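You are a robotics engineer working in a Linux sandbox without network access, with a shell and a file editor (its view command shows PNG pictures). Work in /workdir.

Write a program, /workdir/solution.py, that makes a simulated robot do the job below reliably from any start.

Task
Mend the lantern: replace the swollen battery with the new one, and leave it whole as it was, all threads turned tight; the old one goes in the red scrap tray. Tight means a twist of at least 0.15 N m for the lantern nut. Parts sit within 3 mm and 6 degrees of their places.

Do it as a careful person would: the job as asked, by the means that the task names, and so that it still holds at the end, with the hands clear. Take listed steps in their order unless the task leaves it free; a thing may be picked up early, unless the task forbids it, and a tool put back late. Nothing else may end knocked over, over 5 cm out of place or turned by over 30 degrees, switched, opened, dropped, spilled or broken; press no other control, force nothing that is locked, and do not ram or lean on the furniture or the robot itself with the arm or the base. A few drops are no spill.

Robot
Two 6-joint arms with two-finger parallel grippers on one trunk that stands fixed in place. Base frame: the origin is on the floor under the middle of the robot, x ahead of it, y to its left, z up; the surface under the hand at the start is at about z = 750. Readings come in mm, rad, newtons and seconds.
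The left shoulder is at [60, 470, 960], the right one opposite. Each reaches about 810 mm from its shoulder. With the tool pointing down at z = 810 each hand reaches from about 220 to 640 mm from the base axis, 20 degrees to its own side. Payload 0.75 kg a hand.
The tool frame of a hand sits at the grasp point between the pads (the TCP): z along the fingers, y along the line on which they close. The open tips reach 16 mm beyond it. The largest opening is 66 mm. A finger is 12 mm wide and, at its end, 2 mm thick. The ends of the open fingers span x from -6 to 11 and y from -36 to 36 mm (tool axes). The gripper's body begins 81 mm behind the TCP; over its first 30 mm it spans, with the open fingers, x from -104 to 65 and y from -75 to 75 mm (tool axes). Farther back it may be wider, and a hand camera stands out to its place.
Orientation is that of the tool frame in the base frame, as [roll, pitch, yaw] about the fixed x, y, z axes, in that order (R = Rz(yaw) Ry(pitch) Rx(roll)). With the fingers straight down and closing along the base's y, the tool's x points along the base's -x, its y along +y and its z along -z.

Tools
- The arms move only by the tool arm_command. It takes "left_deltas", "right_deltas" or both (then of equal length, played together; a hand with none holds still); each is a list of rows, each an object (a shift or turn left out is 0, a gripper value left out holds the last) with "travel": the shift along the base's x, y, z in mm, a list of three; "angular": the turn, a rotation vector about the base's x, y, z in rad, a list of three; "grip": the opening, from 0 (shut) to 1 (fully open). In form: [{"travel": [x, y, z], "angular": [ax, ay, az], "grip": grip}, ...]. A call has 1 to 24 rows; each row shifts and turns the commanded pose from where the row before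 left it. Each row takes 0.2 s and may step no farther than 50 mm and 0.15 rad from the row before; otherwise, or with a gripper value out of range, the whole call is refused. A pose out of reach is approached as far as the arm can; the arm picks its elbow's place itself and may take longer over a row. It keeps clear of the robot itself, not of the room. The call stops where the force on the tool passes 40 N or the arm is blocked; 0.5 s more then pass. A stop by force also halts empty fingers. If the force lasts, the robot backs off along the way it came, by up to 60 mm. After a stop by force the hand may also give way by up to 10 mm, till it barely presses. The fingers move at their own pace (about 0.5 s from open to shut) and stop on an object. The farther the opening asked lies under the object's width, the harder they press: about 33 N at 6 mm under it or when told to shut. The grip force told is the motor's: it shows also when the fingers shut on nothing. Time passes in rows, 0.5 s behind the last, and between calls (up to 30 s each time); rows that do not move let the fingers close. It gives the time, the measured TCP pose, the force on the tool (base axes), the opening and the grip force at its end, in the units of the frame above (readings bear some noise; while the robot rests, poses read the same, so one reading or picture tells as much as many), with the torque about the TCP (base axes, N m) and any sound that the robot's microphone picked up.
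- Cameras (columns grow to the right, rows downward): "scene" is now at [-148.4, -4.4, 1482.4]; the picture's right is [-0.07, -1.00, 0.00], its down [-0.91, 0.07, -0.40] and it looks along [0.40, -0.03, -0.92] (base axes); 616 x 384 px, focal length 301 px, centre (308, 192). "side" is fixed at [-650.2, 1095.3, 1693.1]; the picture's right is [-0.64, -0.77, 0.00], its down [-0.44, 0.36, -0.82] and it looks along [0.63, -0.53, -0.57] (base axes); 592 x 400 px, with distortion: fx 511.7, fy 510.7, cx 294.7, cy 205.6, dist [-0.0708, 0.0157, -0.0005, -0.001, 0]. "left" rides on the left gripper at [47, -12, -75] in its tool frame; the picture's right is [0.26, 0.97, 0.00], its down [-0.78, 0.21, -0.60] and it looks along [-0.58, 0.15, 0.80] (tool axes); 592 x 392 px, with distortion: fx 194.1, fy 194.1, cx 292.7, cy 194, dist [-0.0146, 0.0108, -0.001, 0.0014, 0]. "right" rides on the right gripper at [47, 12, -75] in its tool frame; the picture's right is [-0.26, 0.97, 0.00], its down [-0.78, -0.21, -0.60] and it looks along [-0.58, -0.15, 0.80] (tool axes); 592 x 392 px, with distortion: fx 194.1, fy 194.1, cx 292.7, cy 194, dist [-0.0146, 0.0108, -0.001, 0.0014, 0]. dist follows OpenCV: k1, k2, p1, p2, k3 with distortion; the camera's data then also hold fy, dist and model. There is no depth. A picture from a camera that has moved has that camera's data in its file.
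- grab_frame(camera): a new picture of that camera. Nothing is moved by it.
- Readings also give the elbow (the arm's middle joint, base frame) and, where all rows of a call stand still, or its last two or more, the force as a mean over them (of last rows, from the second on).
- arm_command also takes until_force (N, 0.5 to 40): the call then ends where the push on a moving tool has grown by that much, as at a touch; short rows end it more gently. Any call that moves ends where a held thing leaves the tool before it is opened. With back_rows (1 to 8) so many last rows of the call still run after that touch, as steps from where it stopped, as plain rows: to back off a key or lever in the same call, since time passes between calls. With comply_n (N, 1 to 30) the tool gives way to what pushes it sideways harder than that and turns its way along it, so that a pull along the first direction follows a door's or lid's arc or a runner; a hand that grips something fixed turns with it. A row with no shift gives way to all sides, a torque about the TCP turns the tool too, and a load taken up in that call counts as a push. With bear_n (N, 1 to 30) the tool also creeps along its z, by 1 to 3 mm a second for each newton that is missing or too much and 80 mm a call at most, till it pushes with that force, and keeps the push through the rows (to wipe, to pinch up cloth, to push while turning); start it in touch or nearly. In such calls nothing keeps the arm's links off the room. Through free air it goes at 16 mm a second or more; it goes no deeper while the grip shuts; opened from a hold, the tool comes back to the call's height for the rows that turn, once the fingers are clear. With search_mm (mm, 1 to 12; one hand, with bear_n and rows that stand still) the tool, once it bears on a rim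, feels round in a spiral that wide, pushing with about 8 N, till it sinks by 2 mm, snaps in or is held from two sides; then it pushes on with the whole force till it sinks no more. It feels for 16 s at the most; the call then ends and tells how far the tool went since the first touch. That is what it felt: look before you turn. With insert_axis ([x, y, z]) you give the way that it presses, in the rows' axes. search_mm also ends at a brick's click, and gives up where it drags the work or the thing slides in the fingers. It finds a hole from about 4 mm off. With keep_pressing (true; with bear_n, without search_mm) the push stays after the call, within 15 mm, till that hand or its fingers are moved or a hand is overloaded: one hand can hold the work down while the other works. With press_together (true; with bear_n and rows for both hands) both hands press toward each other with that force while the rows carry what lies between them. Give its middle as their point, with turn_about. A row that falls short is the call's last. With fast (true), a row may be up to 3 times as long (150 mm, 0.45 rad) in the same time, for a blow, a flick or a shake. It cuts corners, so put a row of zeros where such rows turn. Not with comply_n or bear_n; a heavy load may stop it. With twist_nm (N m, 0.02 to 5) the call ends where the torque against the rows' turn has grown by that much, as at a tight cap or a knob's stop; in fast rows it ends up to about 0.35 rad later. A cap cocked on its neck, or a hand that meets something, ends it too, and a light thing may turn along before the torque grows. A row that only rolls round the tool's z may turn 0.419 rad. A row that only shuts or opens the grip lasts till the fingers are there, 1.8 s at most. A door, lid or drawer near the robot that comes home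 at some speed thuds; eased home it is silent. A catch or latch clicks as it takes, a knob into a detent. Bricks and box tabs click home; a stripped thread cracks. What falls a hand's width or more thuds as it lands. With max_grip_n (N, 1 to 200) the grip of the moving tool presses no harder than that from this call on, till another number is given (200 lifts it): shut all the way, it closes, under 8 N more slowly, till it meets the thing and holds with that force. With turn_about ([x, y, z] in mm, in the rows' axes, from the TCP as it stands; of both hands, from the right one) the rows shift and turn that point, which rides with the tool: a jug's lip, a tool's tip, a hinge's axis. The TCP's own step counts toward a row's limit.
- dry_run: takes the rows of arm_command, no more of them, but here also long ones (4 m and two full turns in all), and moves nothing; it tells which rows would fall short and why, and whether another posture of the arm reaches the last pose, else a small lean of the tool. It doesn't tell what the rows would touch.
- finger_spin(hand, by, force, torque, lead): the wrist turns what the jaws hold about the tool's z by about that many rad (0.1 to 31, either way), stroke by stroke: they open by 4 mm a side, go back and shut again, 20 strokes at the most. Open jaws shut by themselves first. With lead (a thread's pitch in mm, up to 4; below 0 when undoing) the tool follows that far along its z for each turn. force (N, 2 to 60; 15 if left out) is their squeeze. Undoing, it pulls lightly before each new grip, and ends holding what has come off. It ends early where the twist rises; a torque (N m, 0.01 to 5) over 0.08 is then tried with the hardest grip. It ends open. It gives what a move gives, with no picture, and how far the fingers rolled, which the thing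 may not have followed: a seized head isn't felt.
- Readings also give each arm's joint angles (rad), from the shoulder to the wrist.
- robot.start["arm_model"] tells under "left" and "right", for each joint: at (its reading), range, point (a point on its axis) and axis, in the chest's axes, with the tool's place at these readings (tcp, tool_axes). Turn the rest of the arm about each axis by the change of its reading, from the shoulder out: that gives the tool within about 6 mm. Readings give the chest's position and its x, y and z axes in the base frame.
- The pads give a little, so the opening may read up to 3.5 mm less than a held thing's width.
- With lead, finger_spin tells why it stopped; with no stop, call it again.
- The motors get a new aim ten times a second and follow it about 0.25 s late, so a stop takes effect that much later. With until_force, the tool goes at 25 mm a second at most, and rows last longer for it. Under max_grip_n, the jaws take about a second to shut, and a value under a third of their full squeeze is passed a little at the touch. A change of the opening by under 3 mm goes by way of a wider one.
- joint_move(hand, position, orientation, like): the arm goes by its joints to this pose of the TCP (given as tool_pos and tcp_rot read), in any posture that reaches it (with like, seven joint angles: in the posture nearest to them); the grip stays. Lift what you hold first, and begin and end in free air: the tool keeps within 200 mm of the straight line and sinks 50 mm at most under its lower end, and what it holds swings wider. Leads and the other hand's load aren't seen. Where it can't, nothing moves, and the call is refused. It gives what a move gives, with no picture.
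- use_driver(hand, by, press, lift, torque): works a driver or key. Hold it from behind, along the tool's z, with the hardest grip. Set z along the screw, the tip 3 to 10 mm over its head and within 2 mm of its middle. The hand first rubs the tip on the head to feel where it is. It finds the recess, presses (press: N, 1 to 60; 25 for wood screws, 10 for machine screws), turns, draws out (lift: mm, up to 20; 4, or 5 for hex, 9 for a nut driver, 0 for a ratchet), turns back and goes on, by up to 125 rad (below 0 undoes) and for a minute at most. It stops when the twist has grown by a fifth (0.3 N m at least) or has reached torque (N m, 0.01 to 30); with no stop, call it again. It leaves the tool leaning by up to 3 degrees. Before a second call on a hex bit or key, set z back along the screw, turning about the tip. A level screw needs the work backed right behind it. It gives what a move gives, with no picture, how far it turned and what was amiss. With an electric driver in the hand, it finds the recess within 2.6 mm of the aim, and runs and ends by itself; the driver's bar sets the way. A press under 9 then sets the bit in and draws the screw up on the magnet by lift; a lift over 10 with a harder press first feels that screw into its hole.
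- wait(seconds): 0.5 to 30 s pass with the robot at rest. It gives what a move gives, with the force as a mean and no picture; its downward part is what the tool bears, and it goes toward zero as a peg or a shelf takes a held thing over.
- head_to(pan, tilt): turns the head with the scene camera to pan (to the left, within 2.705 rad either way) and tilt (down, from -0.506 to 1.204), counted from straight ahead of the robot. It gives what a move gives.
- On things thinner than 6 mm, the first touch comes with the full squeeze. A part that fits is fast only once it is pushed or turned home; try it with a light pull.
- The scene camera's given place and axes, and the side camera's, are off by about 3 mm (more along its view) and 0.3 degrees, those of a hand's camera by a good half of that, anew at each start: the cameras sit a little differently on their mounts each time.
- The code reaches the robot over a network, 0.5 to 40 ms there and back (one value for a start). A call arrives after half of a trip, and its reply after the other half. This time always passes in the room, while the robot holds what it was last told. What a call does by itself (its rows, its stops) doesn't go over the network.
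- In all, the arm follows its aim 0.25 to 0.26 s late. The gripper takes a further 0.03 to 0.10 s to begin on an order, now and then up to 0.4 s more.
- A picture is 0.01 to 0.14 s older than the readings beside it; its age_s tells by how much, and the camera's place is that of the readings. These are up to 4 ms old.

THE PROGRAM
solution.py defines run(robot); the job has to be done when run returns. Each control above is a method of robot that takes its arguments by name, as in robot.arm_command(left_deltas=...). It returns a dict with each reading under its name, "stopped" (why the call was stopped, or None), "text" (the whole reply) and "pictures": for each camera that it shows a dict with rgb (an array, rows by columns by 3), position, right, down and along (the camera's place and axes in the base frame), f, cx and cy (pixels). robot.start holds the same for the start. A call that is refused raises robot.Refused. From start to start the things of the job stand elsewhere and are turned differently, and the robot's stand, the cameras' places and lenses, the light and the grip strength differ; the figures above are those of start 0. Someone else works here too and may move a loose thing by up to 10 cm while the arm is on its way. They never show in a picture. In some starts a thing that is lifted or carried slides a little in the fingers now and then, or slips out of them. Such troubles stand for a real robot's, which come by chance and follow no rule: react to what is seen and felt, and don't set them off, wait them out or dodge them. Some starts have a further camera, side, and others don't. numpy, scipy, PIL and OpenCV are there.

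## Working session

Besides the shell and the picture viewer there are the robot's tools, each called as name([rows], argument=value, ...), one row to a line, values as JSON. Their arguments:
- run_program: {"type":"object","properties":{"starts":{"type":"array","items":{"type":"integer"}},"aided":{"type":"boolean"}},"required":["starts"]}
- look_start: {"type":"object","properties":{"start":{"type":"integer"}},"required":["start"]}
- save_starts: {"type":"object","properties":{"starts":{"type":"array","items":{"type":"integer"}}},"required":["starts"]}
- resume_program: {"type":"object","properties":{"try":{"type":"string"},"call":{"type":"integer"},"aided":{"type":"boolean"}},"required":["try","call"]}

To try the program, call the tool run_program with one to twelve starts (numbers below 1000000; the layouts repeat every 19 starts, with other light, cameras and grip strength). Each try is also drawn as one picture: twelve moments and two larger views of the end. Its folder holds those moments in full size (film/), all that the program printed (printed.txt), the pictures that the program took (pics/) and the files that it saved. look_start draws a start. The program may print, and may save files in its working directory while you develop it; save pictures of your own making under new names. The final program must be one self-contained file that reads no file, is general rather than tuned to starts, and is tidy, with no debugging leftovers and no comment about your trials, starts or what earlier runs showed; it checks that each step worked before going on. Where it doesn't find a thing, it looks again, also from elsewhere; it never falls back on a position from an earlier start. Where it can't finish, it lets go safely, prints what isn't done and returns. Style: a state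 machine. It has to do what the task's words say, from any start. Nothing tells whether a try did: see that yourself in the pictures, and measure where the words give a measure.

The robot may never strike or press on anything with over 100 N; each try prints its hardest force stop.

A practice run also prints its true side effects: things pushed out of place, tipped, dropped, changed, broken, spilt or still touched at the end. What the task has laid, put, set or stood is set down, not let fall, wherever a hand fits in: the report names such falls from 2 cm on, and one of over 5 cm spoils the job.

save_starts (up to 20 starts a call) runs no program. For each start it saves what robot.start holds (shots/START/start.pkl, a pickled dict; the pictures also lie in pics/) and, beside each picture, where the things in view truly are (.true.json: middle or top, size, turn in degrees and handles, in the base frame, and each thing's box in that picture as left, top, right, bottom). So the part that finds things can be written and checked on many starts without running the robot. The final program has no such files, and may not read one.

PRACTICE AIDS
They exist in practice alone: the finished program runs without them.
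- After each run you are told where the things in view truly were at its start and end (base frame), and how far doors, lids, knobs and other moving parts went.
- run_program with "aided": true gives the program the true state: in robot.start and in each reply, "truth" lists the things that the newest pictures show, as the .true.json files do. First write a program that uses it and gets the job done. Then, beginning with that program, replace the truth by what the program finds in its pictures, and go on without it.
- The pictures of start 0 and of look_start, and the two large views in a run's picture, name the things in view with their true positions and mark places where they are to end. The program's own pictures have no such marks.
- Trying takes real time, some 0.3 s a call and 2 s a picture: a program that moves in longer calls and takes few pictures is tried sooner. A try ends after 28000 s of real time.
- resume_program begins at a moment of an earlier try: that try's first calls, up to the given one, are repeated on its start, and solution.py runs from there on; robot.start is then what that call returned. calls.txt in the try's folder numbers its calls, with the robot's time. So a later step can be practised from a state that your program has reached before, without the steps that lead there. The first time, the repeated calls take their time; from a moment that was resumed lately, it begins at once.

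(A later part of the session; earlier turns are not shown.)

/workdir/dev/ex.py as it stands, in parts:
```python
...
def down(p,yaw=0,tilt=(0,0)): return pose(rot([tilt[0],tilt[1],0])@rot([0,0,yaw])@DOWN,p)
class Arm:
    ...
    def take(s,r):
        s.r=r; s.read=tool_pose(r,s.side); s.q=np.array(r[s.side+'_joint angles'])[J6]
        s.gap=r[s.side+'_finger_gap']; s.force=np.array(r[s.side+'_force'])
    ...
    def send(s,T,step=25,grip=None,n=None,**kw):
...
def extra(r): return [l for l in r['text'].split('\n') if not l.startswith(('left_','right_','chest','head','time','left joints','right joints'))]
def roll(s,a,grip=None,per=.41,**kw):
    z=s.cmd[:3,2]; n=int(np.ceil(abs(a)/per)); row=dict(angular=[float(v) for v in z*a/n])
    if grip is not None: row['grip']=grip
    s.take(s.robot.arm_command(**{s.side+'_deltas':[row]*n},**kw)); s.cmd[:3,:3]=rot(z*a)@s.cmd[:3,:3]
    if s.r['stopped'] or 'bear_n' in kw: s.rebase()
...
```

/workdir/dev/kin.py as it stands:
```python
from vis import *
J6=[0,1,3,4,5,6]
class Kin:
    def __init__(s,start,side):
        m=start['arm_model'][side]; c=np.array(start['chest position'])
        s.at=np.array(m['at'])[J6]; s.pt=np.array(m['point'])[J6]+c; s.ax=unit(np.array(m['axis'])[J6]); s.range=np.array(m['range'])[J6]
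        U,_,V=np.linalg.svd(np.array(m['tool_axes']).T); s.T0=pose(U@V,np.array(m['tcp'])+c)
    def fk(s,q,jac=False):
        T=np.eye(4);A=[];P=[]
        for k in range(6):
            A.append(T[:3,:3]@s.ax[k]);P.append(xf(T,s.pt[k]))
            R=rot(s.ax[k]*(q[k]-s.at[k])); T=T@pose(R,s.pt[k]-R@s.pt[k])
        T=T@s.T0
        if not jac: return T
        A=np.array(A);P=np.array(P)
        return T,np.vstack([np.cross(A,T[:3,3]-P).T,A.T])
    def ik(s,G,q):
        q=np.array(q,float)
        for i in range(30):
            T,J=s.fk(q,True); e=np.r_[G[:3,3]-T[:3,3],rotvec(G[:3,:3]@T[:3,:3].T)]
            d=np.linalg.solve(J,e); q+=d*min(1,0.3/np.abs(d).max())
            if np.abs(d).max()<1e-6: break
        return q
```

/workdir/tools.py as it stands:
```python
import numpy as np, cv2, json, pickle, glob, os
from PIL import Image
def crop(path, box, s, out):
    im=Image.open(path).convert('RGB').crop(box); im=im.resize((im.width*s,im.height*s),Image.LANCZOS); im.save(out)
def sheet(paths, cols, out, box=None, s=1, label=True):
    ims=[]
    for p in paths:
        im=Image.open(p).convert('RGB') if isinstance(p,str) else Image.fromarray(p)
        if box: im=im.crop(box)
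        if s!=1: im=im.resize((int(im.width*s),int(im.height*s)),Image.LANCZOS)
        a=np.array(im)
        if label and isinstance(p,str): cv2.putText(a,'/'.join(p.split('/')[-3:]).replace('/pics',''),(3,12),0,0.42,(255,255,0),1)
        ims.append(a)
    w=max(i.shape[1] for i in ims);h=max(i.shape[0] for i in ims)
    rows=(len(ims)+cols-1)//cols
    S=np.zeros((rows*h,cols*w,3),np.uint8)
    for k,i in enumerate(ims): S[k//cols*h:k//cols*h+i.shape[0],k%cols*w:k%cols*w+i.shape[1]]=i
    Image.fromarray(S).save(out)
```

View /workdir/v/a.png

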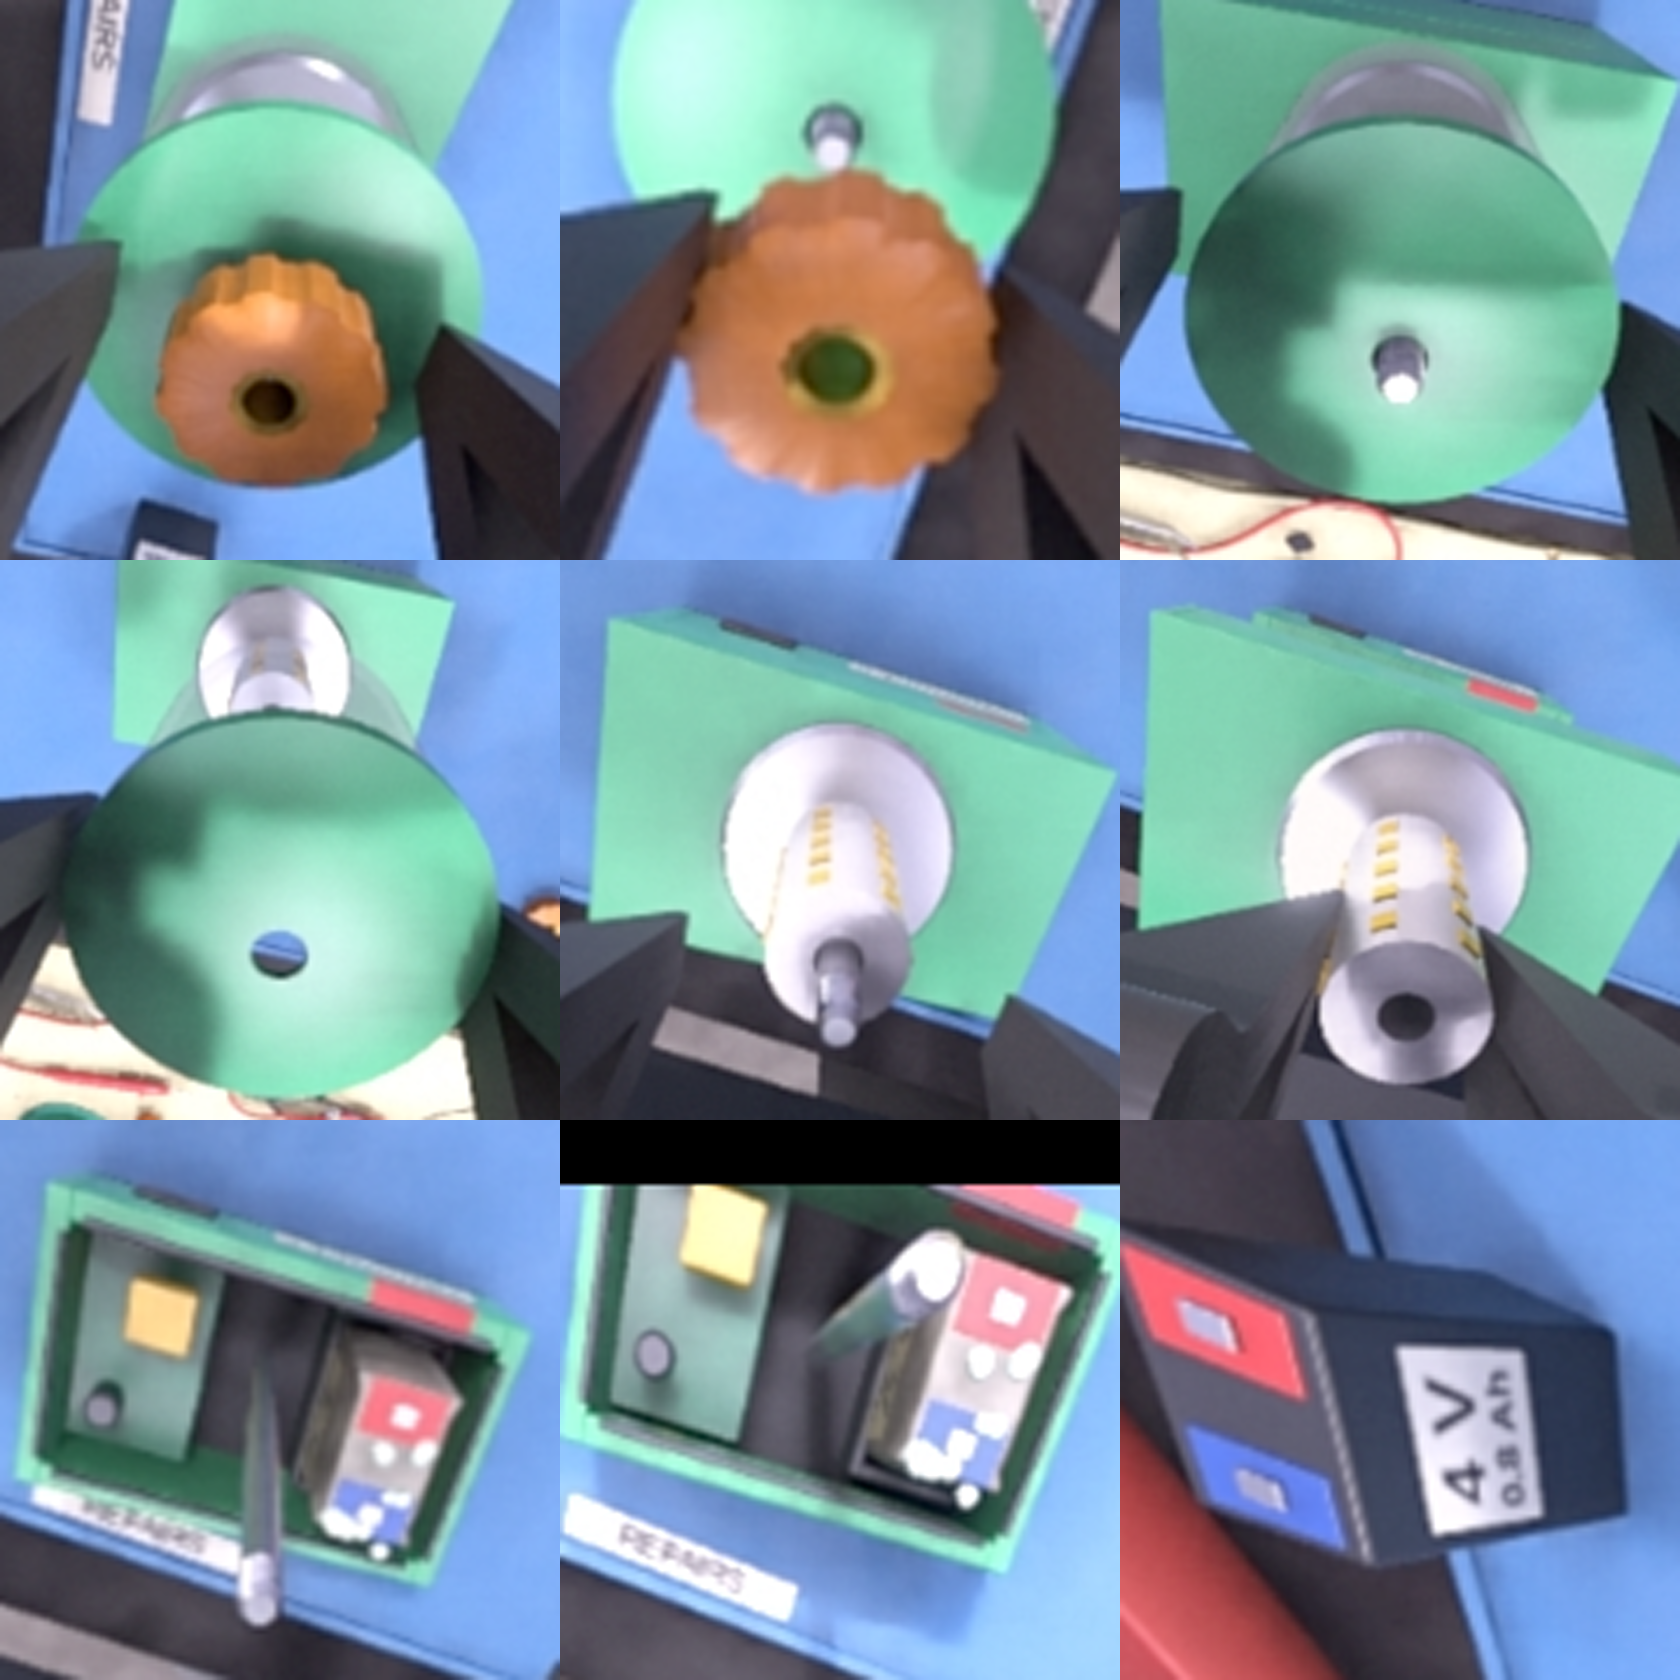

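```bash
cd /workdir; cat > dev/lay.py <<'E'
import pickle,numpy as np,json,glob
def truth(s):
    T={}
    for f in glob.glob(f'/workdir/shots/{s}/pics/*.true.json'):
        j=json.load(open(f)); j=j if isinstance(j,list) else j.get('things',j)
        for t in j: T[t['name']]=t
    return T
if __name__=='__main__':
  for s in range(19):
    T=truth(s)
    g=lambda n:tuple(int(v) for v in(*T[n]['centre'][:2],T[n]['yaw'])) if n in T else None
    r=lambda n,sy: int(np.hypot(T[n]['centre'][0]-60,T[n]['centre'][1]-sy)) if n in T else -1
    print(s,'B',g('blue repair board'),'L',g('lantern nut'),T['lantern nut']['centre'][2],r('lantern nut',470),r('lantern nut',-470),'N',g('new battery'),r('new battery',470),r('new battery',-470),'T',g('red scrap tray'),r('red scrap tray',-470),'F',g('lantern leaflet'))
E
python dev/lay.py; python -c "
from tools import *
sheet([f'shots/{s}/pics/000_scene.png' for s in range(19)],4,'v/a.png',box=(0,0,616,300),s=.8)"
```

```text
0 B (319, 194, -90) L (275, 182, -94) 906.0 359 686 N (277, 13, -97) 505 529 T (335, -127, -68) 439 F (327, 680, -88)
1 B (326, 54, -87) L (310, 66, -45) 906.0 475 591 N (395, 107, 89) 493 667 T None -1 F (319, 501, -92)
2 B (328, 162, -87) L (353, 117, -62) 906.0 458 656 N (365, 225, -45) 391 758 T (377, -139, -97) 458 F None
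3 B (452, 48, -90) L (496, 166, -85) 906.0 531 771 N (511, 54, -35) 613 691 T (464, -284, -66) 444 F None
4 B (360, 34, -88) L (331, 60, -65) 906.0 491 595 N (335, -122, 84) 652 443 T (370, -286, -109) 360 F None
5 B None L (303, 188, -40) 906.0 372 701 N (385, 80, 72) 507 638 T None -1 F None
6 B (380, 50, -90) L (336, 30, -81) 906.0 519 571 N (458, 102, -54) 542 696 T (442, -274, -91) 429 F None
7 B (419, 145, -91) L (367, 134, -82) 906.0 455 677 N (497, 258, 24) 485 849 T (475, -197, -82) 496 F (414, 630, -93)
8 B (329, 154, -87) L (367, 276, -72) 906.0 363 806 N (402, -22, 50) 599 563 T (292, -165, -102) 383 F None
9 B (425, 4, -90) L (403, 46, -56) 906.0 545 619 N (368, -116, 0) 662 469 T (443, -321, -74) 410 F (428, 474, -88)
10 B (334, 59, -89) L (331, 28, -55) 906.0 518 566 N (338, -113, -135) 645 452 T (284, -285, -80) 290 F None
11 B (366, 139, -86) L (407, 87, -83) 906.0 516 656 N (304, 155, -103) 398 670 T (358, -193, -95) 406 F None
12 B (480, 147, -92) L (488, 114, -81) 906.0 556 724 N (524, 262, -149) 508 866 T (522, -200, -84) 535 F None
13 B (323, 117, -90) L (316, 80, -141) 906.0 466 606 N (307, -29, -66) 556 505 T (394, -203, -97) 427 F None
14 B (463, 55, -93) L (458, 59, -99) 906.0 572 662 N (462, -61, 97) 666 573 T (448, -250, -106) 446 F (456, 505, -93)
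15 B (366, 152, -90) L (358, 118, -75) 906.0 461 659 N (333, -15, -118) 556 530 T (447, -163, -85) 493 F None
16 B (317, -2, -89) L (313, 57, -117) 906.0 484 584 N (356, -103, -79) 644 471 T (334, -334, -69) 305 F None
17 B (353, 210, -90) L (342, 245, -112) 906.0 360 768 N (367, 24, -15) 541 581 T None -1 F None
18 B (322, 155, -88) L (298, 111, -113) 906.0 430 627 N (318, 221, 108) 358 737 T (403, -157, -86) 464 F (316, 598, -91)
```

View /workdir/v/a.png

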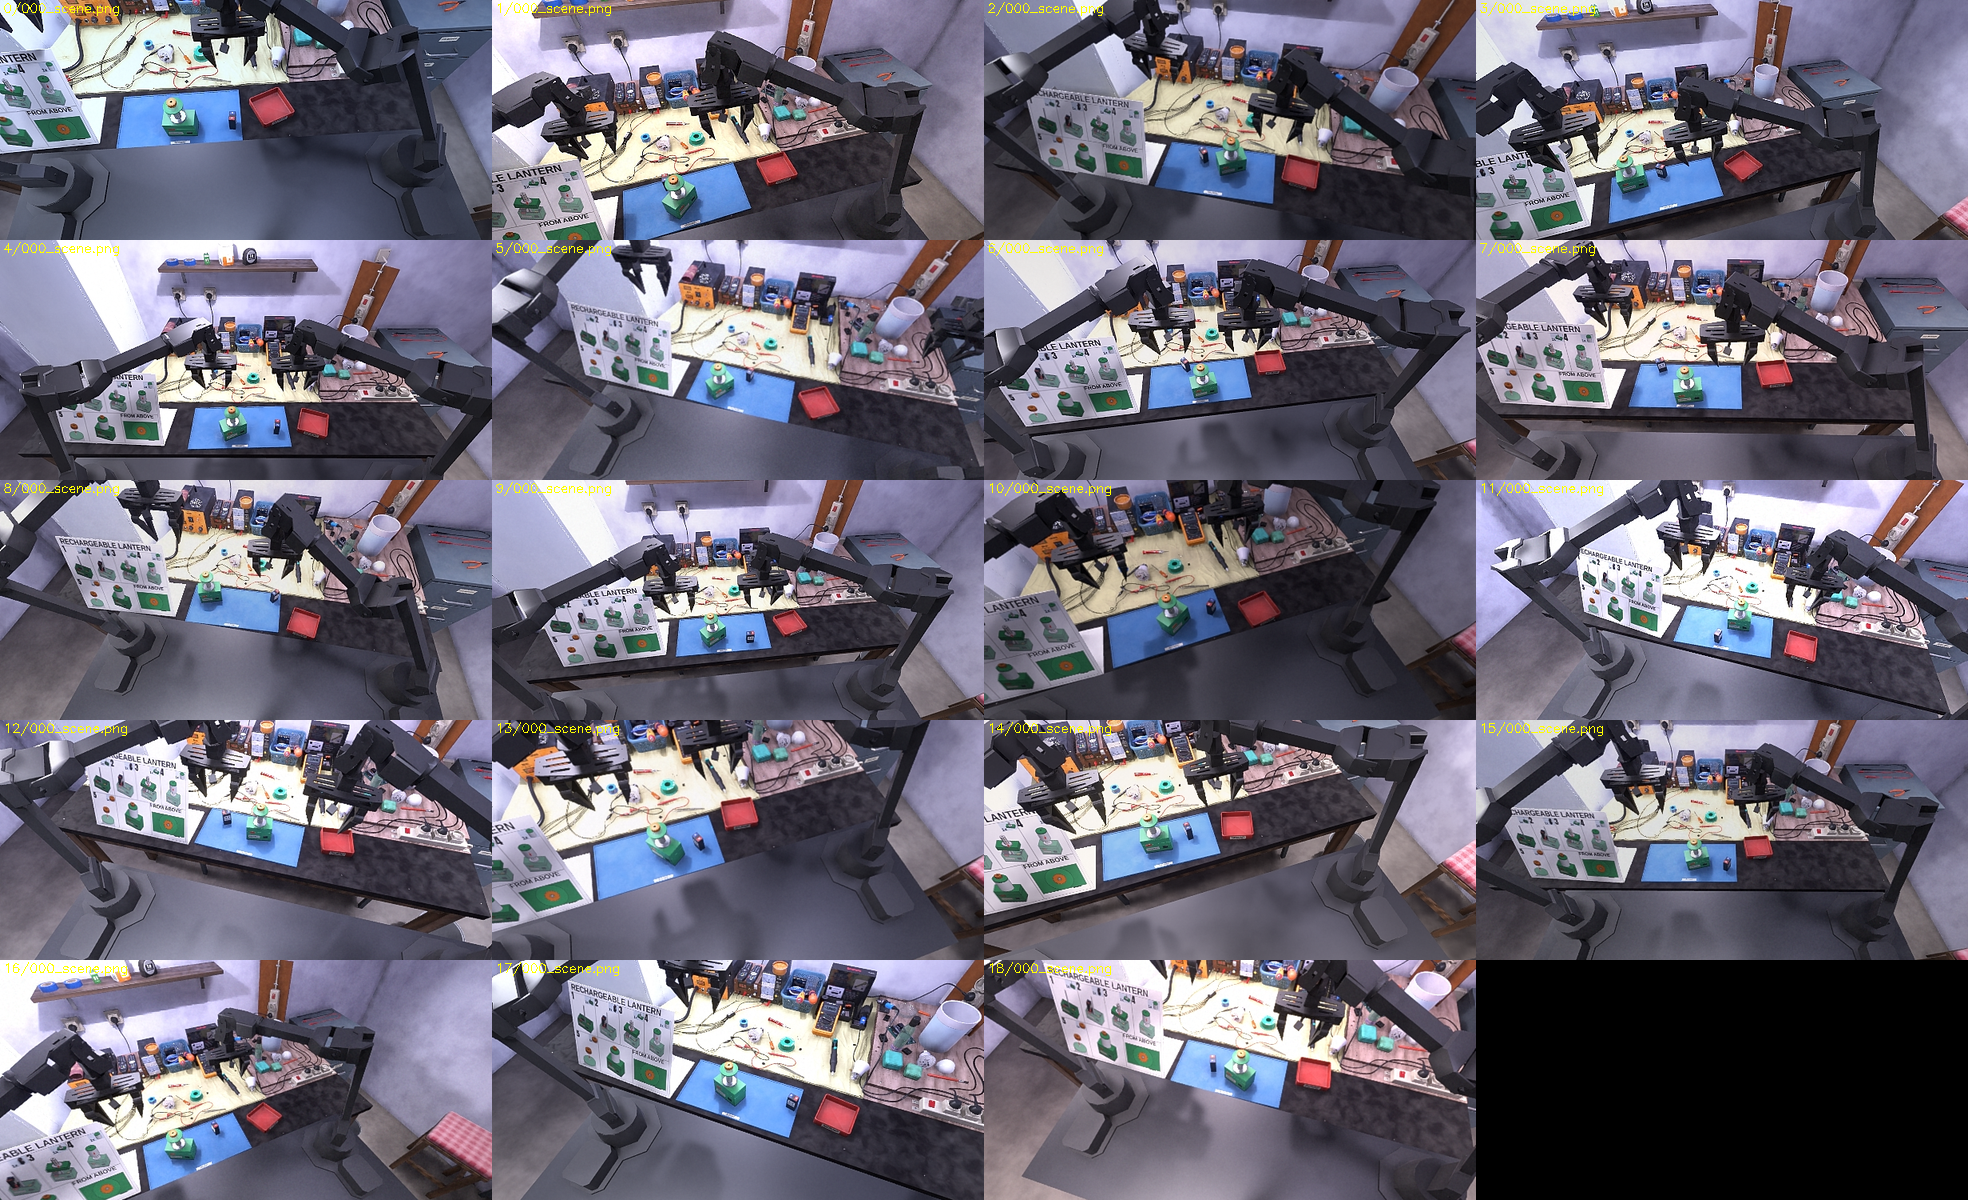

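```bash
cd /workdir; python - <<'E'
import pickle
d=pickle.load(open('shots/0/start.pkl','rb')); print(d['arm_model'])
for s in range(19):
    d=pickle.load(open(f'shots/{s}/start.pkl','rb')); print(s,d['left_tool_pos'],d['left_tcp_rot'],d['right_tool_pos'],d['right_tcp_rot'],d['chest position'],d['head pan, tilt'],list(d['pictures']))
E
cat > solution.py <<'E'
import sys; sys.path.insert(0,'/workdir/dev')
from ex import *
def run(robot):
    log=[]
    try: work(robot,log)
    finally: pickle.dump((robot.start,log),open('log.pkl','wb'))
def work(robot,log):
    L=Arm(robot,'left',robot.start,log); R=Arm(robot,'right',robot.start,log)
    r=robot.joint_move(hand='right',position=[330,-400,1060],orientation=[np.pi,0,np.pi]); print(extra(r),r['time'],r['right_tool_pos'],r['right_tcp_rot'])
    r=robot.joint_move(hand='left',position=[330,200,1060],orientation=[np.pi,0,np.pi]); print(extra(r),r['time'],r['left_tool_pos'],r['left_tcp_rot'])
    L.take(r); L.cmd=down([330,200,1060])
    def to(T,tag,**kw):
        L.send(T,**kw); c=L.kin.ik(L.cmd,L.q); log.append((tag,L.cmd.copy(),L.r)); print(tag,np.round((c-L.q)*1000,1),L.r['left_force'],L.r['stopped'] or '')
    def jt(q,tag,**kw): to(L.kin.fk(q),tag,**kw)
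    for p in ([330,200,980],[250,330,1060],[440,60,960]):
        to(down(p),'goto'); q0=L.kin.ik(L.cmd,L.q)
        w=robot.wait(seconds=1); L.take(w); print('wait',np.round((q0-L.q)*1000,1),w['left_force'])
        for k in range(3):
            for s in (1,-1):
                jt(q0+s*np.array([.02,.035,-.03,.02,.03,.05]),'swing%+d'%s,n=2)
        for k in range(5): jt(q0-np.array([.02,.035,-.03,.02,.03,.05])*(1+.1*(k+1)),'creep',n=1)
        for k in range(2):
            L.take(robot.arm_command(left_deltas=[dict(travel=[0,0,0])])); print('zero',np.round((L.kin.ik(L.cmd,L.q)-L.q)*1000,1))
    to(down([330,200,1000]),'goto')
    for a in (1.5,-1.5,-1.5,1.5):
        L.roll(a); print('roll',np.round((L.kin.ik(L.cmd,L.q)-L.q)*1000,1),L.r['stopped'] or '')
    for z in (1000,900):
        for rr in (580,590,595,600,604):
            d=np.sqrt(rr**2-(z+199.7-960.2)**2); p=np.array([60+d*.7071,470-d*.7071,z])
            print(z,rr,robot.dry_run(left_deltas=[dict(travel=list(map(float,p-L.cmd[:3,3])))])['text'][:200])
E
```

```text
{'left': {'at': [0.01937, -0.15237, 0.0, 1.60308, -0.00157, 1.6996, 0.01798], 'range': [[-3.05433, 3.05433], [-1.81514, 1.22173], [0.0, 0.0], [0.03491, 3.10669], [-3.05433, 3.05433], [-1.8326, 2.19911], [-3.05433, 3.05433]], 'point': [[60.0, 470.0, -48.1], [60.0, 470.0, 0.0], [60.0, 470.0, 0.0], [73.3, 469.7, 305.6], [271.8, 465.9, 329.5], [371.1, 464.0, 341.5], [370.2, 464.1, 236.8]], 'axis': [[0.0, 0.0, -1.0], [0.0194, 0.9998, 0.0], [0.0, 0.0, 0.0], [0.0194, 0.9998, 0.0], [-0.9926, 0.0192, -0.1198], [0.0192, 0.9998, 0.0015], [0.0087, -0.0017, 1.0]], 'slides': [False, False, False, False, False, False, False], 'tcp': [369.4, 464.3, 141.8], 'tool_axes': [[-1.0, 0.0005, 0.0079], [0.0005, 1.0, 0.0017], [-0.0079, 0.0017, -1.0]]}, 'right': {'at':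 [1.11841, 0.74002, 0.0, 0.48922, 0.0, 1.92475, 1.11614], 'range': [[-3.05433, 3.05433], [-1.81514, 1.22173], [0.0, 0.0], [0.03491, 3.10669], [-3.05433, 3.05433], [-1.8326, 2.19911], [-3.05433, 3.05433]], 'point': [[60.0, -470.0, -48.0], [60.0, -470.0, 0.0], [60.0, -470.0, 0.0], [167.7, -248.5, 181.4], [250.0, -79.0, 248.4], [291.2, 5.7, 281.9], [290.7, 4.5, 177.1]], 'axis': [[0.0, 0.0, 1.0], [-0.8994, 0.4372, 0.0], [0.0, 0.0, 0.0], [-0.8994, 0.4372, 0.0], [0.4119, 0.8474, 0.3349], [-0.8994, 0.4372, 0.0], [-0.0054, -0.0111, -0.9999]], 'slides': [False, False, False, False, False, False, False], 'tcp': [290.2, 3.5, 82.1], 'tool_axes': [[-1.0, -0.0014, 0.0046], [-0.0014, 0.9999, -0.0111], [-0.0046, -0.0111, -0.9999]]}}
0 [369.2, 464.0, 1101.8] [3.14, -0.009, 3.142] [290.2, 3.6, 1042.1] [-3.131, -0.005, -3.14] [0.0, 0.1, 960.2] [-0.075, 1.161] ['scene', 'right', 'left', 'side']
1 [351.3, 227.7, 1043.8] [3.133, -0.007, 3.141] [274.0, -95.6, 1105.6] [-3.131, -0.005, -3.142] [0.0, -0.1, 960.1] [-0.26, 0.866] ['scene', 'right', 'left', 'side']
2 [368.2, 317.5, 1111.2] [3.137, -0.01, -3.141] [289.9, -12.8, 1041.3] [-3.127, -0.007, -3.142] [-0.1, 0.1, 960.1] [0.211, 0.923] ['scene', 'right', 'left', 'side']
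3 [292.0, 201.0, 1128.0] [3.135, -0.007, 3.142] [280.3, -74.0, 1064.0] [-3.131, -0.007, -3.14] [0.1, 0.0, 960.1] [-0.276, 0.798] ['scene', 'right', 'left', 'side']
4 [336.7, 110.1, 1042.4] [3.129, -0.008, 3.14] [322.0, -147.4, 1043.6] [-3.134, -0.009, -3.14] [0.1, -0.1, 959.9] [0.003, 0.831] ['scene', 'right', 'left', 'side']
5 [363.0, 379.4, 1140.2] [3.14, -0.009, 3.14] [396.0, -471.1, 1036.5] [-3.14, -0.009, 3.141] [-0.1, 0.1, 960.2] [0.23, 1.021] ['scene', 'right', 'left', 'side']
6 [275.0, 91.4, 1082.1] [3.131, -0.009, 3.14] [265.9, -116.0, 1070.5] [-3.131, -0.003, -3.141] [-0.0, -0.0, 960.0] [-0.136, 1.019] ['scene', 'right', 'left', 'side']
7 [435.3, 329.3, 1043.8] [3.136, -0.009, 3.14] [289.2, -13.8, 1042.0] [-3.129, -0.007, -3.14] [0.2, -0.2, 960.1] [0.014, 0.962] ['scene', 'right', 'left', 'side']
8 [276.2, 314.4, 1145.5] [3.14, -0.007, -3.141] [289.8, 8.5, 1041.2] [-3.129, -0.007, -3.138] [-0.2, 0.0, 960.1] [0.176, 1.115] ['scene', 'right', 'left', 'side']
9 [327.5, 135.6, 1042.8] [3.131, -0.007, -3.142] [326.9, -135.8, 1042.9] [-3.133, -0.009, 3.141] [0.1, 0.1, 960.1] [-0.11, 0.93] ['scene', 'right', 'left', 'side']
10 [325.6, 140.0, 1043.3] [3.131, -0.007, 3.142] [363.5, -207.7, 1043.8] [-3.135, -0.009, -3.142] [0.0, 0.0, 960.0] [-0.323, 1.079] ['scene', 'right', 'left', 'side']
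11 [281.1, 215.6, 1145.5] [3.136, -0.005, 3.141] [335.5, -113.5, 1042.6] [-3.131, -0.009, -3.14] [0.2, 0.0, 960.1] [0.267, 0.977] ['scene', 'right', 'left', 'side']
12 [296.5, 194.9, 1106.3] [3.135, -0.004, -3.142] [278.2, -81.7, 1091.9] [-3.131, -0.005, -3.142] [0.2, 0.0, 960.0] [0.246, 1.025] ['scene', 'right', 'left', 'side']
13 [260.5, 127.2, 1095.0] [3.133, -0.003, 3.14] [332.2, -123.2, 1042.8] [-3.131, -0.007, 3.141] [0.1, 0.2, 960.2] [-0.328, 1.14] ['scene', 'right', 'left', 'side']
14 [314.2, 164.5, 1077.2] [3.135, -0.007, 3.14] [323.7, -144.2, 1043.1] [-3.131, -0.007, 3.141] [-0.1, -0.0, 960.0] [-0.326, 1.051] ['scene', 'right', 'left', 'side']
15 [286.3, 209.2, 1136.0] [3.135, -0.007, 3.142] [339.0, -102.4, 1042.4] [-3.133, -0.007, -3.14] [-0.0, -0.1, 960.0] [0.01, 1.028] ['scene', 'right', 'left', 'side']
16 [263.3, 121.0, 1106.6] [3.133, -0.005, 3.14] [368.4, -198.8, 1044.3] [-3.135, -0.007, 3.142] [-0.0, 0.2, 960.0] [-0.428, 0.901] ['scene', 'right', 'left', 'side']
17 [299.7, 292.9, 1144.4] [3.133, -0.007, 3.14] [395.9, -469.4, 1036.6] [-3.141, -0.009, 3.14] [-0.0, -0.0, 960.0] [0.374, 1.021] ['scene', 'right', 'left', 'side']
18 [307.8, 284.3, 1128.1] [3.135, -0.007, -3.142] [288.0, -33.3, 1041.6] [-3.128, -0.007, -3.14] [-0.1, -0.1, 960.0] [0.293, 1.157] ['scene', 'right', 'left', 'side']
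```

run_program(starts=[0,4], aided=true)

```text
start 0: the program ran to its end; ended at 55 s after 62 calls; force stops 0; side effects: none; picture: runs/007_start0/film.png
truly, at the start (base frame, mm): lantern base middle [274.0, 182.0, 830.0], turned -94.0 degrees; new battery middle [277.0, 13.0, 788.0], turned -97.0 degrees; lantern deck middle [275.0, 182.0, 845.0], turned -94.0 degrees; lantern globe middle [275.0, 182.0, 864.0], turned -94.0 degrees; lantern nut middle [275.0, 182.0, 906.0], turned -94.0 degrees; red scrap tray inside top [335.0, -127.0, 754.0], turned -68.0 degrees; red scrap tray middle [335.0, -127.0, 765.0], turned -68.0 degrees; blue repair board middle [319.0, 194.0, 754.0], turned -90.0 degrees; lantern leaflet middle [327.0, 680.0, 883.0], turned -88.0 degrees; tweezers middle [479.0, 72.0, 755.0], turned 76.0 degrees; tweezer leaf middle [481.0, 59.0, 754.0], turned to -0.0 degrees (shut 0.0, open 4.0); driver chip middle [483.0, 180.0, 751.0], turned -50.0 degrees; red probe lead middle [505.0, 162.0, 753.0]; black tester clip middle [546.0, 360.0, 755.0], turned -56.0 degrees; green hook clip lead middle [571.0, 500.0, 752.0]; yellow hook clip lead middle [575.0, 503.0, 752.0]
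truly, at the end (base frame, mm): lantern base middle [274.0, 182.0, 830.0], turned -94.0 degrees; new battery middle [277.0, 13.0, 788.0], turned -97.0 degrees; lantern deck middle [275.0, 182.0, 845.0], turned -94.0 degrees; lantern globe middle [275.0, 182.0, 864.0], turned -94.0 degrees; lantern nut middle [275.0, 182.0, 906.0], turned -94.0 degrees; red scrap tray inside top [335.0, -127.0, 754.0], turned -68.0 degrees; blue repair board middle [319.0, 194.0, 754.0], turned -90.0 degrees; driver chip middle [483.0, 180.0, 751.0], turned -50.0 degrees; red probe lead middle [505.0, 162.0, 753.0]; short stand iron plug middle [487.0, -480.0, 801.0], turned 90.0 degrees; tweezers middle [479.0, 72.0, 755.0], turned 76.0 degrees; tweezer leaf middle [481.0, 59.0, 754.0], turned to -0.0 degrees (shut 0.0, open 4.0); iron strip switch middle [486.0, -425.0, 781.0], turned to -12.0 degrees (shut -12.0, open 12.0); red test probe middle [544.0, 146.0, 755.0], turned 97.0 degrees; black probe lead middle [546.0, 269.0, 754.0]; spring stand iron plug middle [487.0, -540.0, 801.0], turned 90.0 degrees
truly, parts that move: tweezer leaf turns from 0 (shut) to 4 (open) degrees: -0 at the start, -0 to -0 on the way, -0 at the end; iron strip switch turns from -12 (shut) to 12 (open) degrees: -12 at the start, -12 to -12 on the way, -12 at the end
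   -5.4  -7.8  -2.6] [6.8, -8.1, 0.1] 
zero [ -0.7 -35.6   2.   -5.4  -7.8  -2.6]
zero [ -0.7 -35.6   0.   -5.4  -7.8  -0.6]
goto [ -6.  -20.1  -8.4   5.5  12.7  -0.7] [6.3, -5.7, 2.4] 
wait [ -4.  -19.1 -10.4   5.5  10.7  -0.7] [6.6, -6.1, 1.6]
swing+1 [  6.    5.9 -17.4   4.5   7.7   5.3] [-5.4, 5.0, -5.1] 
swing-1 [ -1.  -26.1   1.6  -2.5  -9.3  -0.7] [6.6, -6.2, 4.2] 
swing+1 [  6.    3.9 -16.4   6.5   2.7   7.3] [-4.0, 5.0, -5.4] 
swing-1 [ -1.  -24.1  -1.4  -3.5  -3.3   1.3] [6.1, -5.3, 3.6] 
swing+1 [  4.    3.9 -12.4   3.5   5.7   5.3] [-4.3, 4.8, -4.8] 
swing-1 [ -6.  -27.1   5.6  -0.5 -10.3  -5.7] [5.2, -5.6, 3.9] 
creep [ -0.  -27.6   6.6  -2.5 -10.3  -3.7] [6.3, -5.6, 4.0] 
creep [  4.  -22.1   0.6  -4.5  -8.3   7.3] [5.9, -5.9, 3.7] 
creep [  2.  -25.6   3.6  -2.5 -11.3   2.3] [4.9, -3.4, 1.9] 
creep [  3.  -20.1   1.6  -4.5  -5.3  -0.7] [6.1, -4.4, 5.2] 
creep [  1.  -20.6   1.6  -3.5  -8.3  -0.7] [6.5, -5.3, 4.2] 
zero [  1.  -20.6   1.6  -3.5  -6.3   0.3]
zero [  1.  -20.6   1.6  -3.5  -6.3   0.3]
goto [  3.2  11.3 -37.6   3.6  13.3   9.6] [-12.3, 13.9, -3.9] 
wait [  3.2   2.3 -23.6   3.6   8.3   9.6] [-13.3, 13.9, -3.3]
swing+1 [  2.2   4.3 -29.6   1.6  11.3   8.6] [-14.3, 14.7, -4.5] 
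swing-1 [  0.2 -51.7  -6.6  -5.4  -2.7  -4.4] [17.0, -17.0, 2.9] 
swing+1 [  2.2   8.3 -38.6   3.6  15.3   8.6] [-13.9, 16.2, -5.1] 
swing-1 [ -2.8 -44.7 -20.6  -5.4   4.3  -5.4] [15.8, -16.6, 1.9] 
swing+1 [  2.2   8.3 -38.6  -0.4  17.3   5.6] [-12.5, 15.4, -4.7] 
swing-1 [ -2.8 -39.7 -28.6  -2.4  11.3  -4.4] [16.4, -16.7, 3.8] 
creep [ -3.8 -41.2 -27.6  -4.4   8.3  -5.4] [0.5, -0.4, -4.7] 
creep [ -5.8 -42.7 -22.6   0.6   5.3  -0.4] [15.8, -17.1, 2.9] 
creep [ -5.8 -45.2 -12.6  -1.4   0.3  -3.4] [-2.9, 1.9, -4.7] 
creep [ -3.8 -48.7  -8.6  -3.4  -4.7  -4.4] [2.1, -2.6, -2.3] 
creep [ -4.8 -48.2  -8.6   0.6  -0.7  -1.4] [18.3, -18.4, 4.1] 
zero [ -4.8 -48.2 -10.6   0.6   1.3  -1.4]
zero [ -4.8 -48.2 -10.6   0.6   1.3  -1.4]
goto [ -1.7 -33.9  -1.2   2.6  -3.8   7.5] [7.7, -8.2, 1.8] 
roll [  1.7 -32.1  -6.   -0.6  -1.8  -9.9] 
roll [  1.3 -31.9  -6.2   0.6  -1.8  11.5] 
roll [  0.1 -30.5  -7.4   0.6  -1.    8.3] 
roll [  0.3 -29.9 -10.2  -1.4   2.2 -13.5] 
1000 580 every row is in reach
1000 590 every row is in reach
1000 595 every row is in reach
1000 600 every row is in reach
1000 604 every row is in reach
900 580 every row is in reach
900 590 every row is in reach
900 595 every row is in reach
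900 600 every row is in reach
900 604 every row is in reach

start 4: the program ran to its end; ended at 53 s after 62 calls; force stops 0; side effects: none; picture: runs/007_start4/film.png
truly, at the start (base frame, mm): lantern base middle [330.0, 60.0, 830.0], turned -65.0 degrees; new battery middle [335.0, -122.0, 788.0], turned 84.0 degrees; lantern deck middle [331.0, 60.0, 845.0], turned -65.0 degrees; lantern globe middle [331.0, 60.0, 864.0], turned -65.0 degrees; lantern nut middle [331.0, 60.0, 906.0], turned -65.0 degrees; red scrap tray inside top [370.0, -286.0, 754.0], turned -109.0 degrees; blue repair board middle [360.0, 34.0, 754.0], turned -88.0 degrees; red scrap tray middle [370.0, -286.0, 765.0], turned -109.0 degrees; tweezers middle [529.0, -78.0, 755.0], turned 76.0 degrees; tweezer leaf middle [531.0, -91.0, 754.0], turned to -0.0 degrees (shut 0.0, open 4.0); driver chip middle [533.0, 30.0, 751.0], turned -50.0 degrees; red probe lead middle [555.0, 12.0, 753.0]; red tester clip middle [584.0, 152.0, 755.0], turned -98.0 degrees; black probe lead middle [596.0, 119.0, 754.0]; red probe plug middle [595.0, 124.0, 754.0], turned -98.0 degrees; black tester clip middle [596.0, 210.0, 755.0], turned -56.0 degrees
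truly, at the end (base frame, mm): lantern base middle [330.0, 60.0, 830.0], turned -65.0 degrees; new battery middle [335.0, -122.0, 788.0], turned 84.0 degrees; lantern deck middle [331.0, 60.0, 845.0], turned -65.0 degrees; lantern globe middle [331.0, 60.0, 864.0], turned -65.0 degrees; lantern nut middle [331.0, 60.0, 906.0], turned -65.0 degrees; red scrap tray inside top [370.0, -286.0, 754.0], turned -109.0 degrees; blue repair board middle [360.0, 34.0, 754.0], turned -88.0 degrees; red scrap tray middle [370.0, -286.0, 765.0], turned -109.0 degrees; red tester clip middle [584.0, 152.0, 755.0], turned -98.0 degrees; black tester clip middle [596.0, 210.0, 755.0], turned -56.0 degrees; driver chip middle [533.0, 30.0, 751.0], turned -50.0 degrees; red probe plug middle [595.0, 124.0, 754.0], turned -98.0 degrees; black probe lead middle [596.0, 119.0, 754.0]; red probe lead middle [555.0, 12.0, 753.0]; black probe plug middle [624.0, 198.0, 754.0], turned -56.0 degrees; iron strip switch middle [536.0, -575.0, 781.0], turned to -12.0 degrees (shut -12.0, open 12.0)
truly, parts that move: tweezer leaf turns from 0 (shut) to 4 (open) degrees: -0 at the start, -0 to -0 on the way, -0 at the end; iron strip switch turns from -12 (shut) to 12 (open) degrees: -12 at the start, -12 to -12 on the way, -12 at the end
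  3.3  -1.4  -9.    4.4] [6.2, -5.6, 0.1] 
zero [  1.2 -36.9   3.3  -1.4  -9.    4.4]
zero [  1.2 -36.9   3.3  -1.4  -9.    4.4]
goto [  2.7 -18.2  -3.9   3.5   8.1   2. ] [5.2, -4.5, 2.6] 
wait [  2.7 -16.2  -5.9   3.5   7.1   2. ] [6.0, -4.8, 2.7]
swing+1 [  8.7   4.8 -14.9   3.5   2.1  10. ] [-5.1, 4.6, -6.5] 
swing-1 [  0.7 -20.2   5.1  -0.5  -8.9  -4. ] [5.3, -5.1, 5.0] 
swing+1 [  1.7   1.8 -17.9   4.5   9.1   9. ] [-4.2, 5.3, -6.3] 
swing-1 [  1.7 -21.2   1.1  -2.5  -7.9   3. ] [6.7, -4.2, 4.9] 
swing+1 [  3.7   2.8 -14.9   6.5   2.1   3. ] [-5.0, 4.8, -6.0] 
swing-1 [ -5.3 -25.2   5.1  -0.5  -5.9  -8. ] [4.9, -4.8, 4.1] 
creep [ -3.3 -26.7   6.1  -0.5  -6.9  -9. ] [5.3, -5.6, 5.4] 
creep [ -2.3 -21.2   4.1  -2.5  -4.9  -4. ] [6.2, -4.9, 5.8] 
creep [ -0.3 -24.7   7.1  -4.5  -7.9  -3. ] [5.4, -4.9, 3.2] 
creep [ -2.3 -21.2   5.1  -1.5  -6.9  -7. ] [6.7, -3.3, 4.6] 
creep [ -2.3 -16.7  -0.9  -3.5  -4.9  -3. ] [6.0, -5.6, 4.1] 
zero [ -2.3 -14.7  -0.9  -1.5  -2.9  -3. ]
zero [ -2.3 -14.7  -0.9  -1.5  -2.9  -3. ]
goto [  4.2  -6.4 -16.5   0.7   1.8   5.6] [-13.5, 15.2, -4.2] 
wait [  3.2 -13.4  -2.5   0.7  -3.2   5.6] [-14.9, 15.5, -4.1]
swing+1 [  2.2  -2.4 -16.5  -2.3   3.8   3.6] [-15.1, 17.6, -5.2] 
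swing-1 [ -2.8 -46.4  -4.5  -3.3  -5.2  -2.4] [12.5, -12.2, 1.0] 
swing+1 [  5.2  -0.4 -25.5   3.7   7.8  10.6] [-15.0, 16.8, -4.9] 
swing-1 [  2.2 -49.4  -0.5  -5.3  -1.2   1.6] [16.9, -17.9, 3.0] 
swing+1 [ 3.2 -7.4 -8.5  3.7 -1.2  5.6] [-14.5, 16.4, -5.2] 
swing-1 [ -1.8 -55.4  13.5  -3.3 -10.2  -4.4] [15.1, -16.4, 3.7] 
creep [  0.2 -56.9  14.5  -5.3 -11.2  -5.4] [16.6, -18.7, 3.3] 
creep [ -1.8 -50.4  -1.5  -2.3  -2.2  -3.4] [16.8, -18.1, 4.0] 
creep [ -3.8 -47.9  -7.5  -4.3  -2.2  -6.4] [17.8, -18.4, 4.4] 
creep [ -0.8 -39.4 -23.5  -6.3   8.8  -1.4] [12.2, -12.3, 0.7] 
creep [ -2.8 -42.9 -20.5  -3.3   7.8  -6.4] [3.6, -3.7, -3.5] 
zero [ -2.8 -42.9 -20.5  -3.3   7.8  -6.4]
zero [ -2.8 -40.9 -20.5  -3.3   7.8  -6.4]
goto [  1.2 -38.2   3.    0.6   4.1   7.4] [7.3, -8.2, 1.0] 
roll [  1.3 -35.1  -1.1   1.5   3.1  -5.3] 
roll [  0.2 -31.2  -3.   -1.4   1.1   9.4] 
roll [  1.3 -29.3  -3.8  -1.3  -0.1  13.5] 
roll [  0.2 -28.2  -6.    0.6   1.1 -13.6] 
1000 580 every row is in reach
1000 590 every row is in reach
1000 595 every row is in reach
1000 600 every row is in reach
1000 604 every row is in reach
900 580 every row is in reach
900 590 every row is in reach
900 595 every row is in reach
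900 600 every row is in reach
900 604 every row is in reach
```

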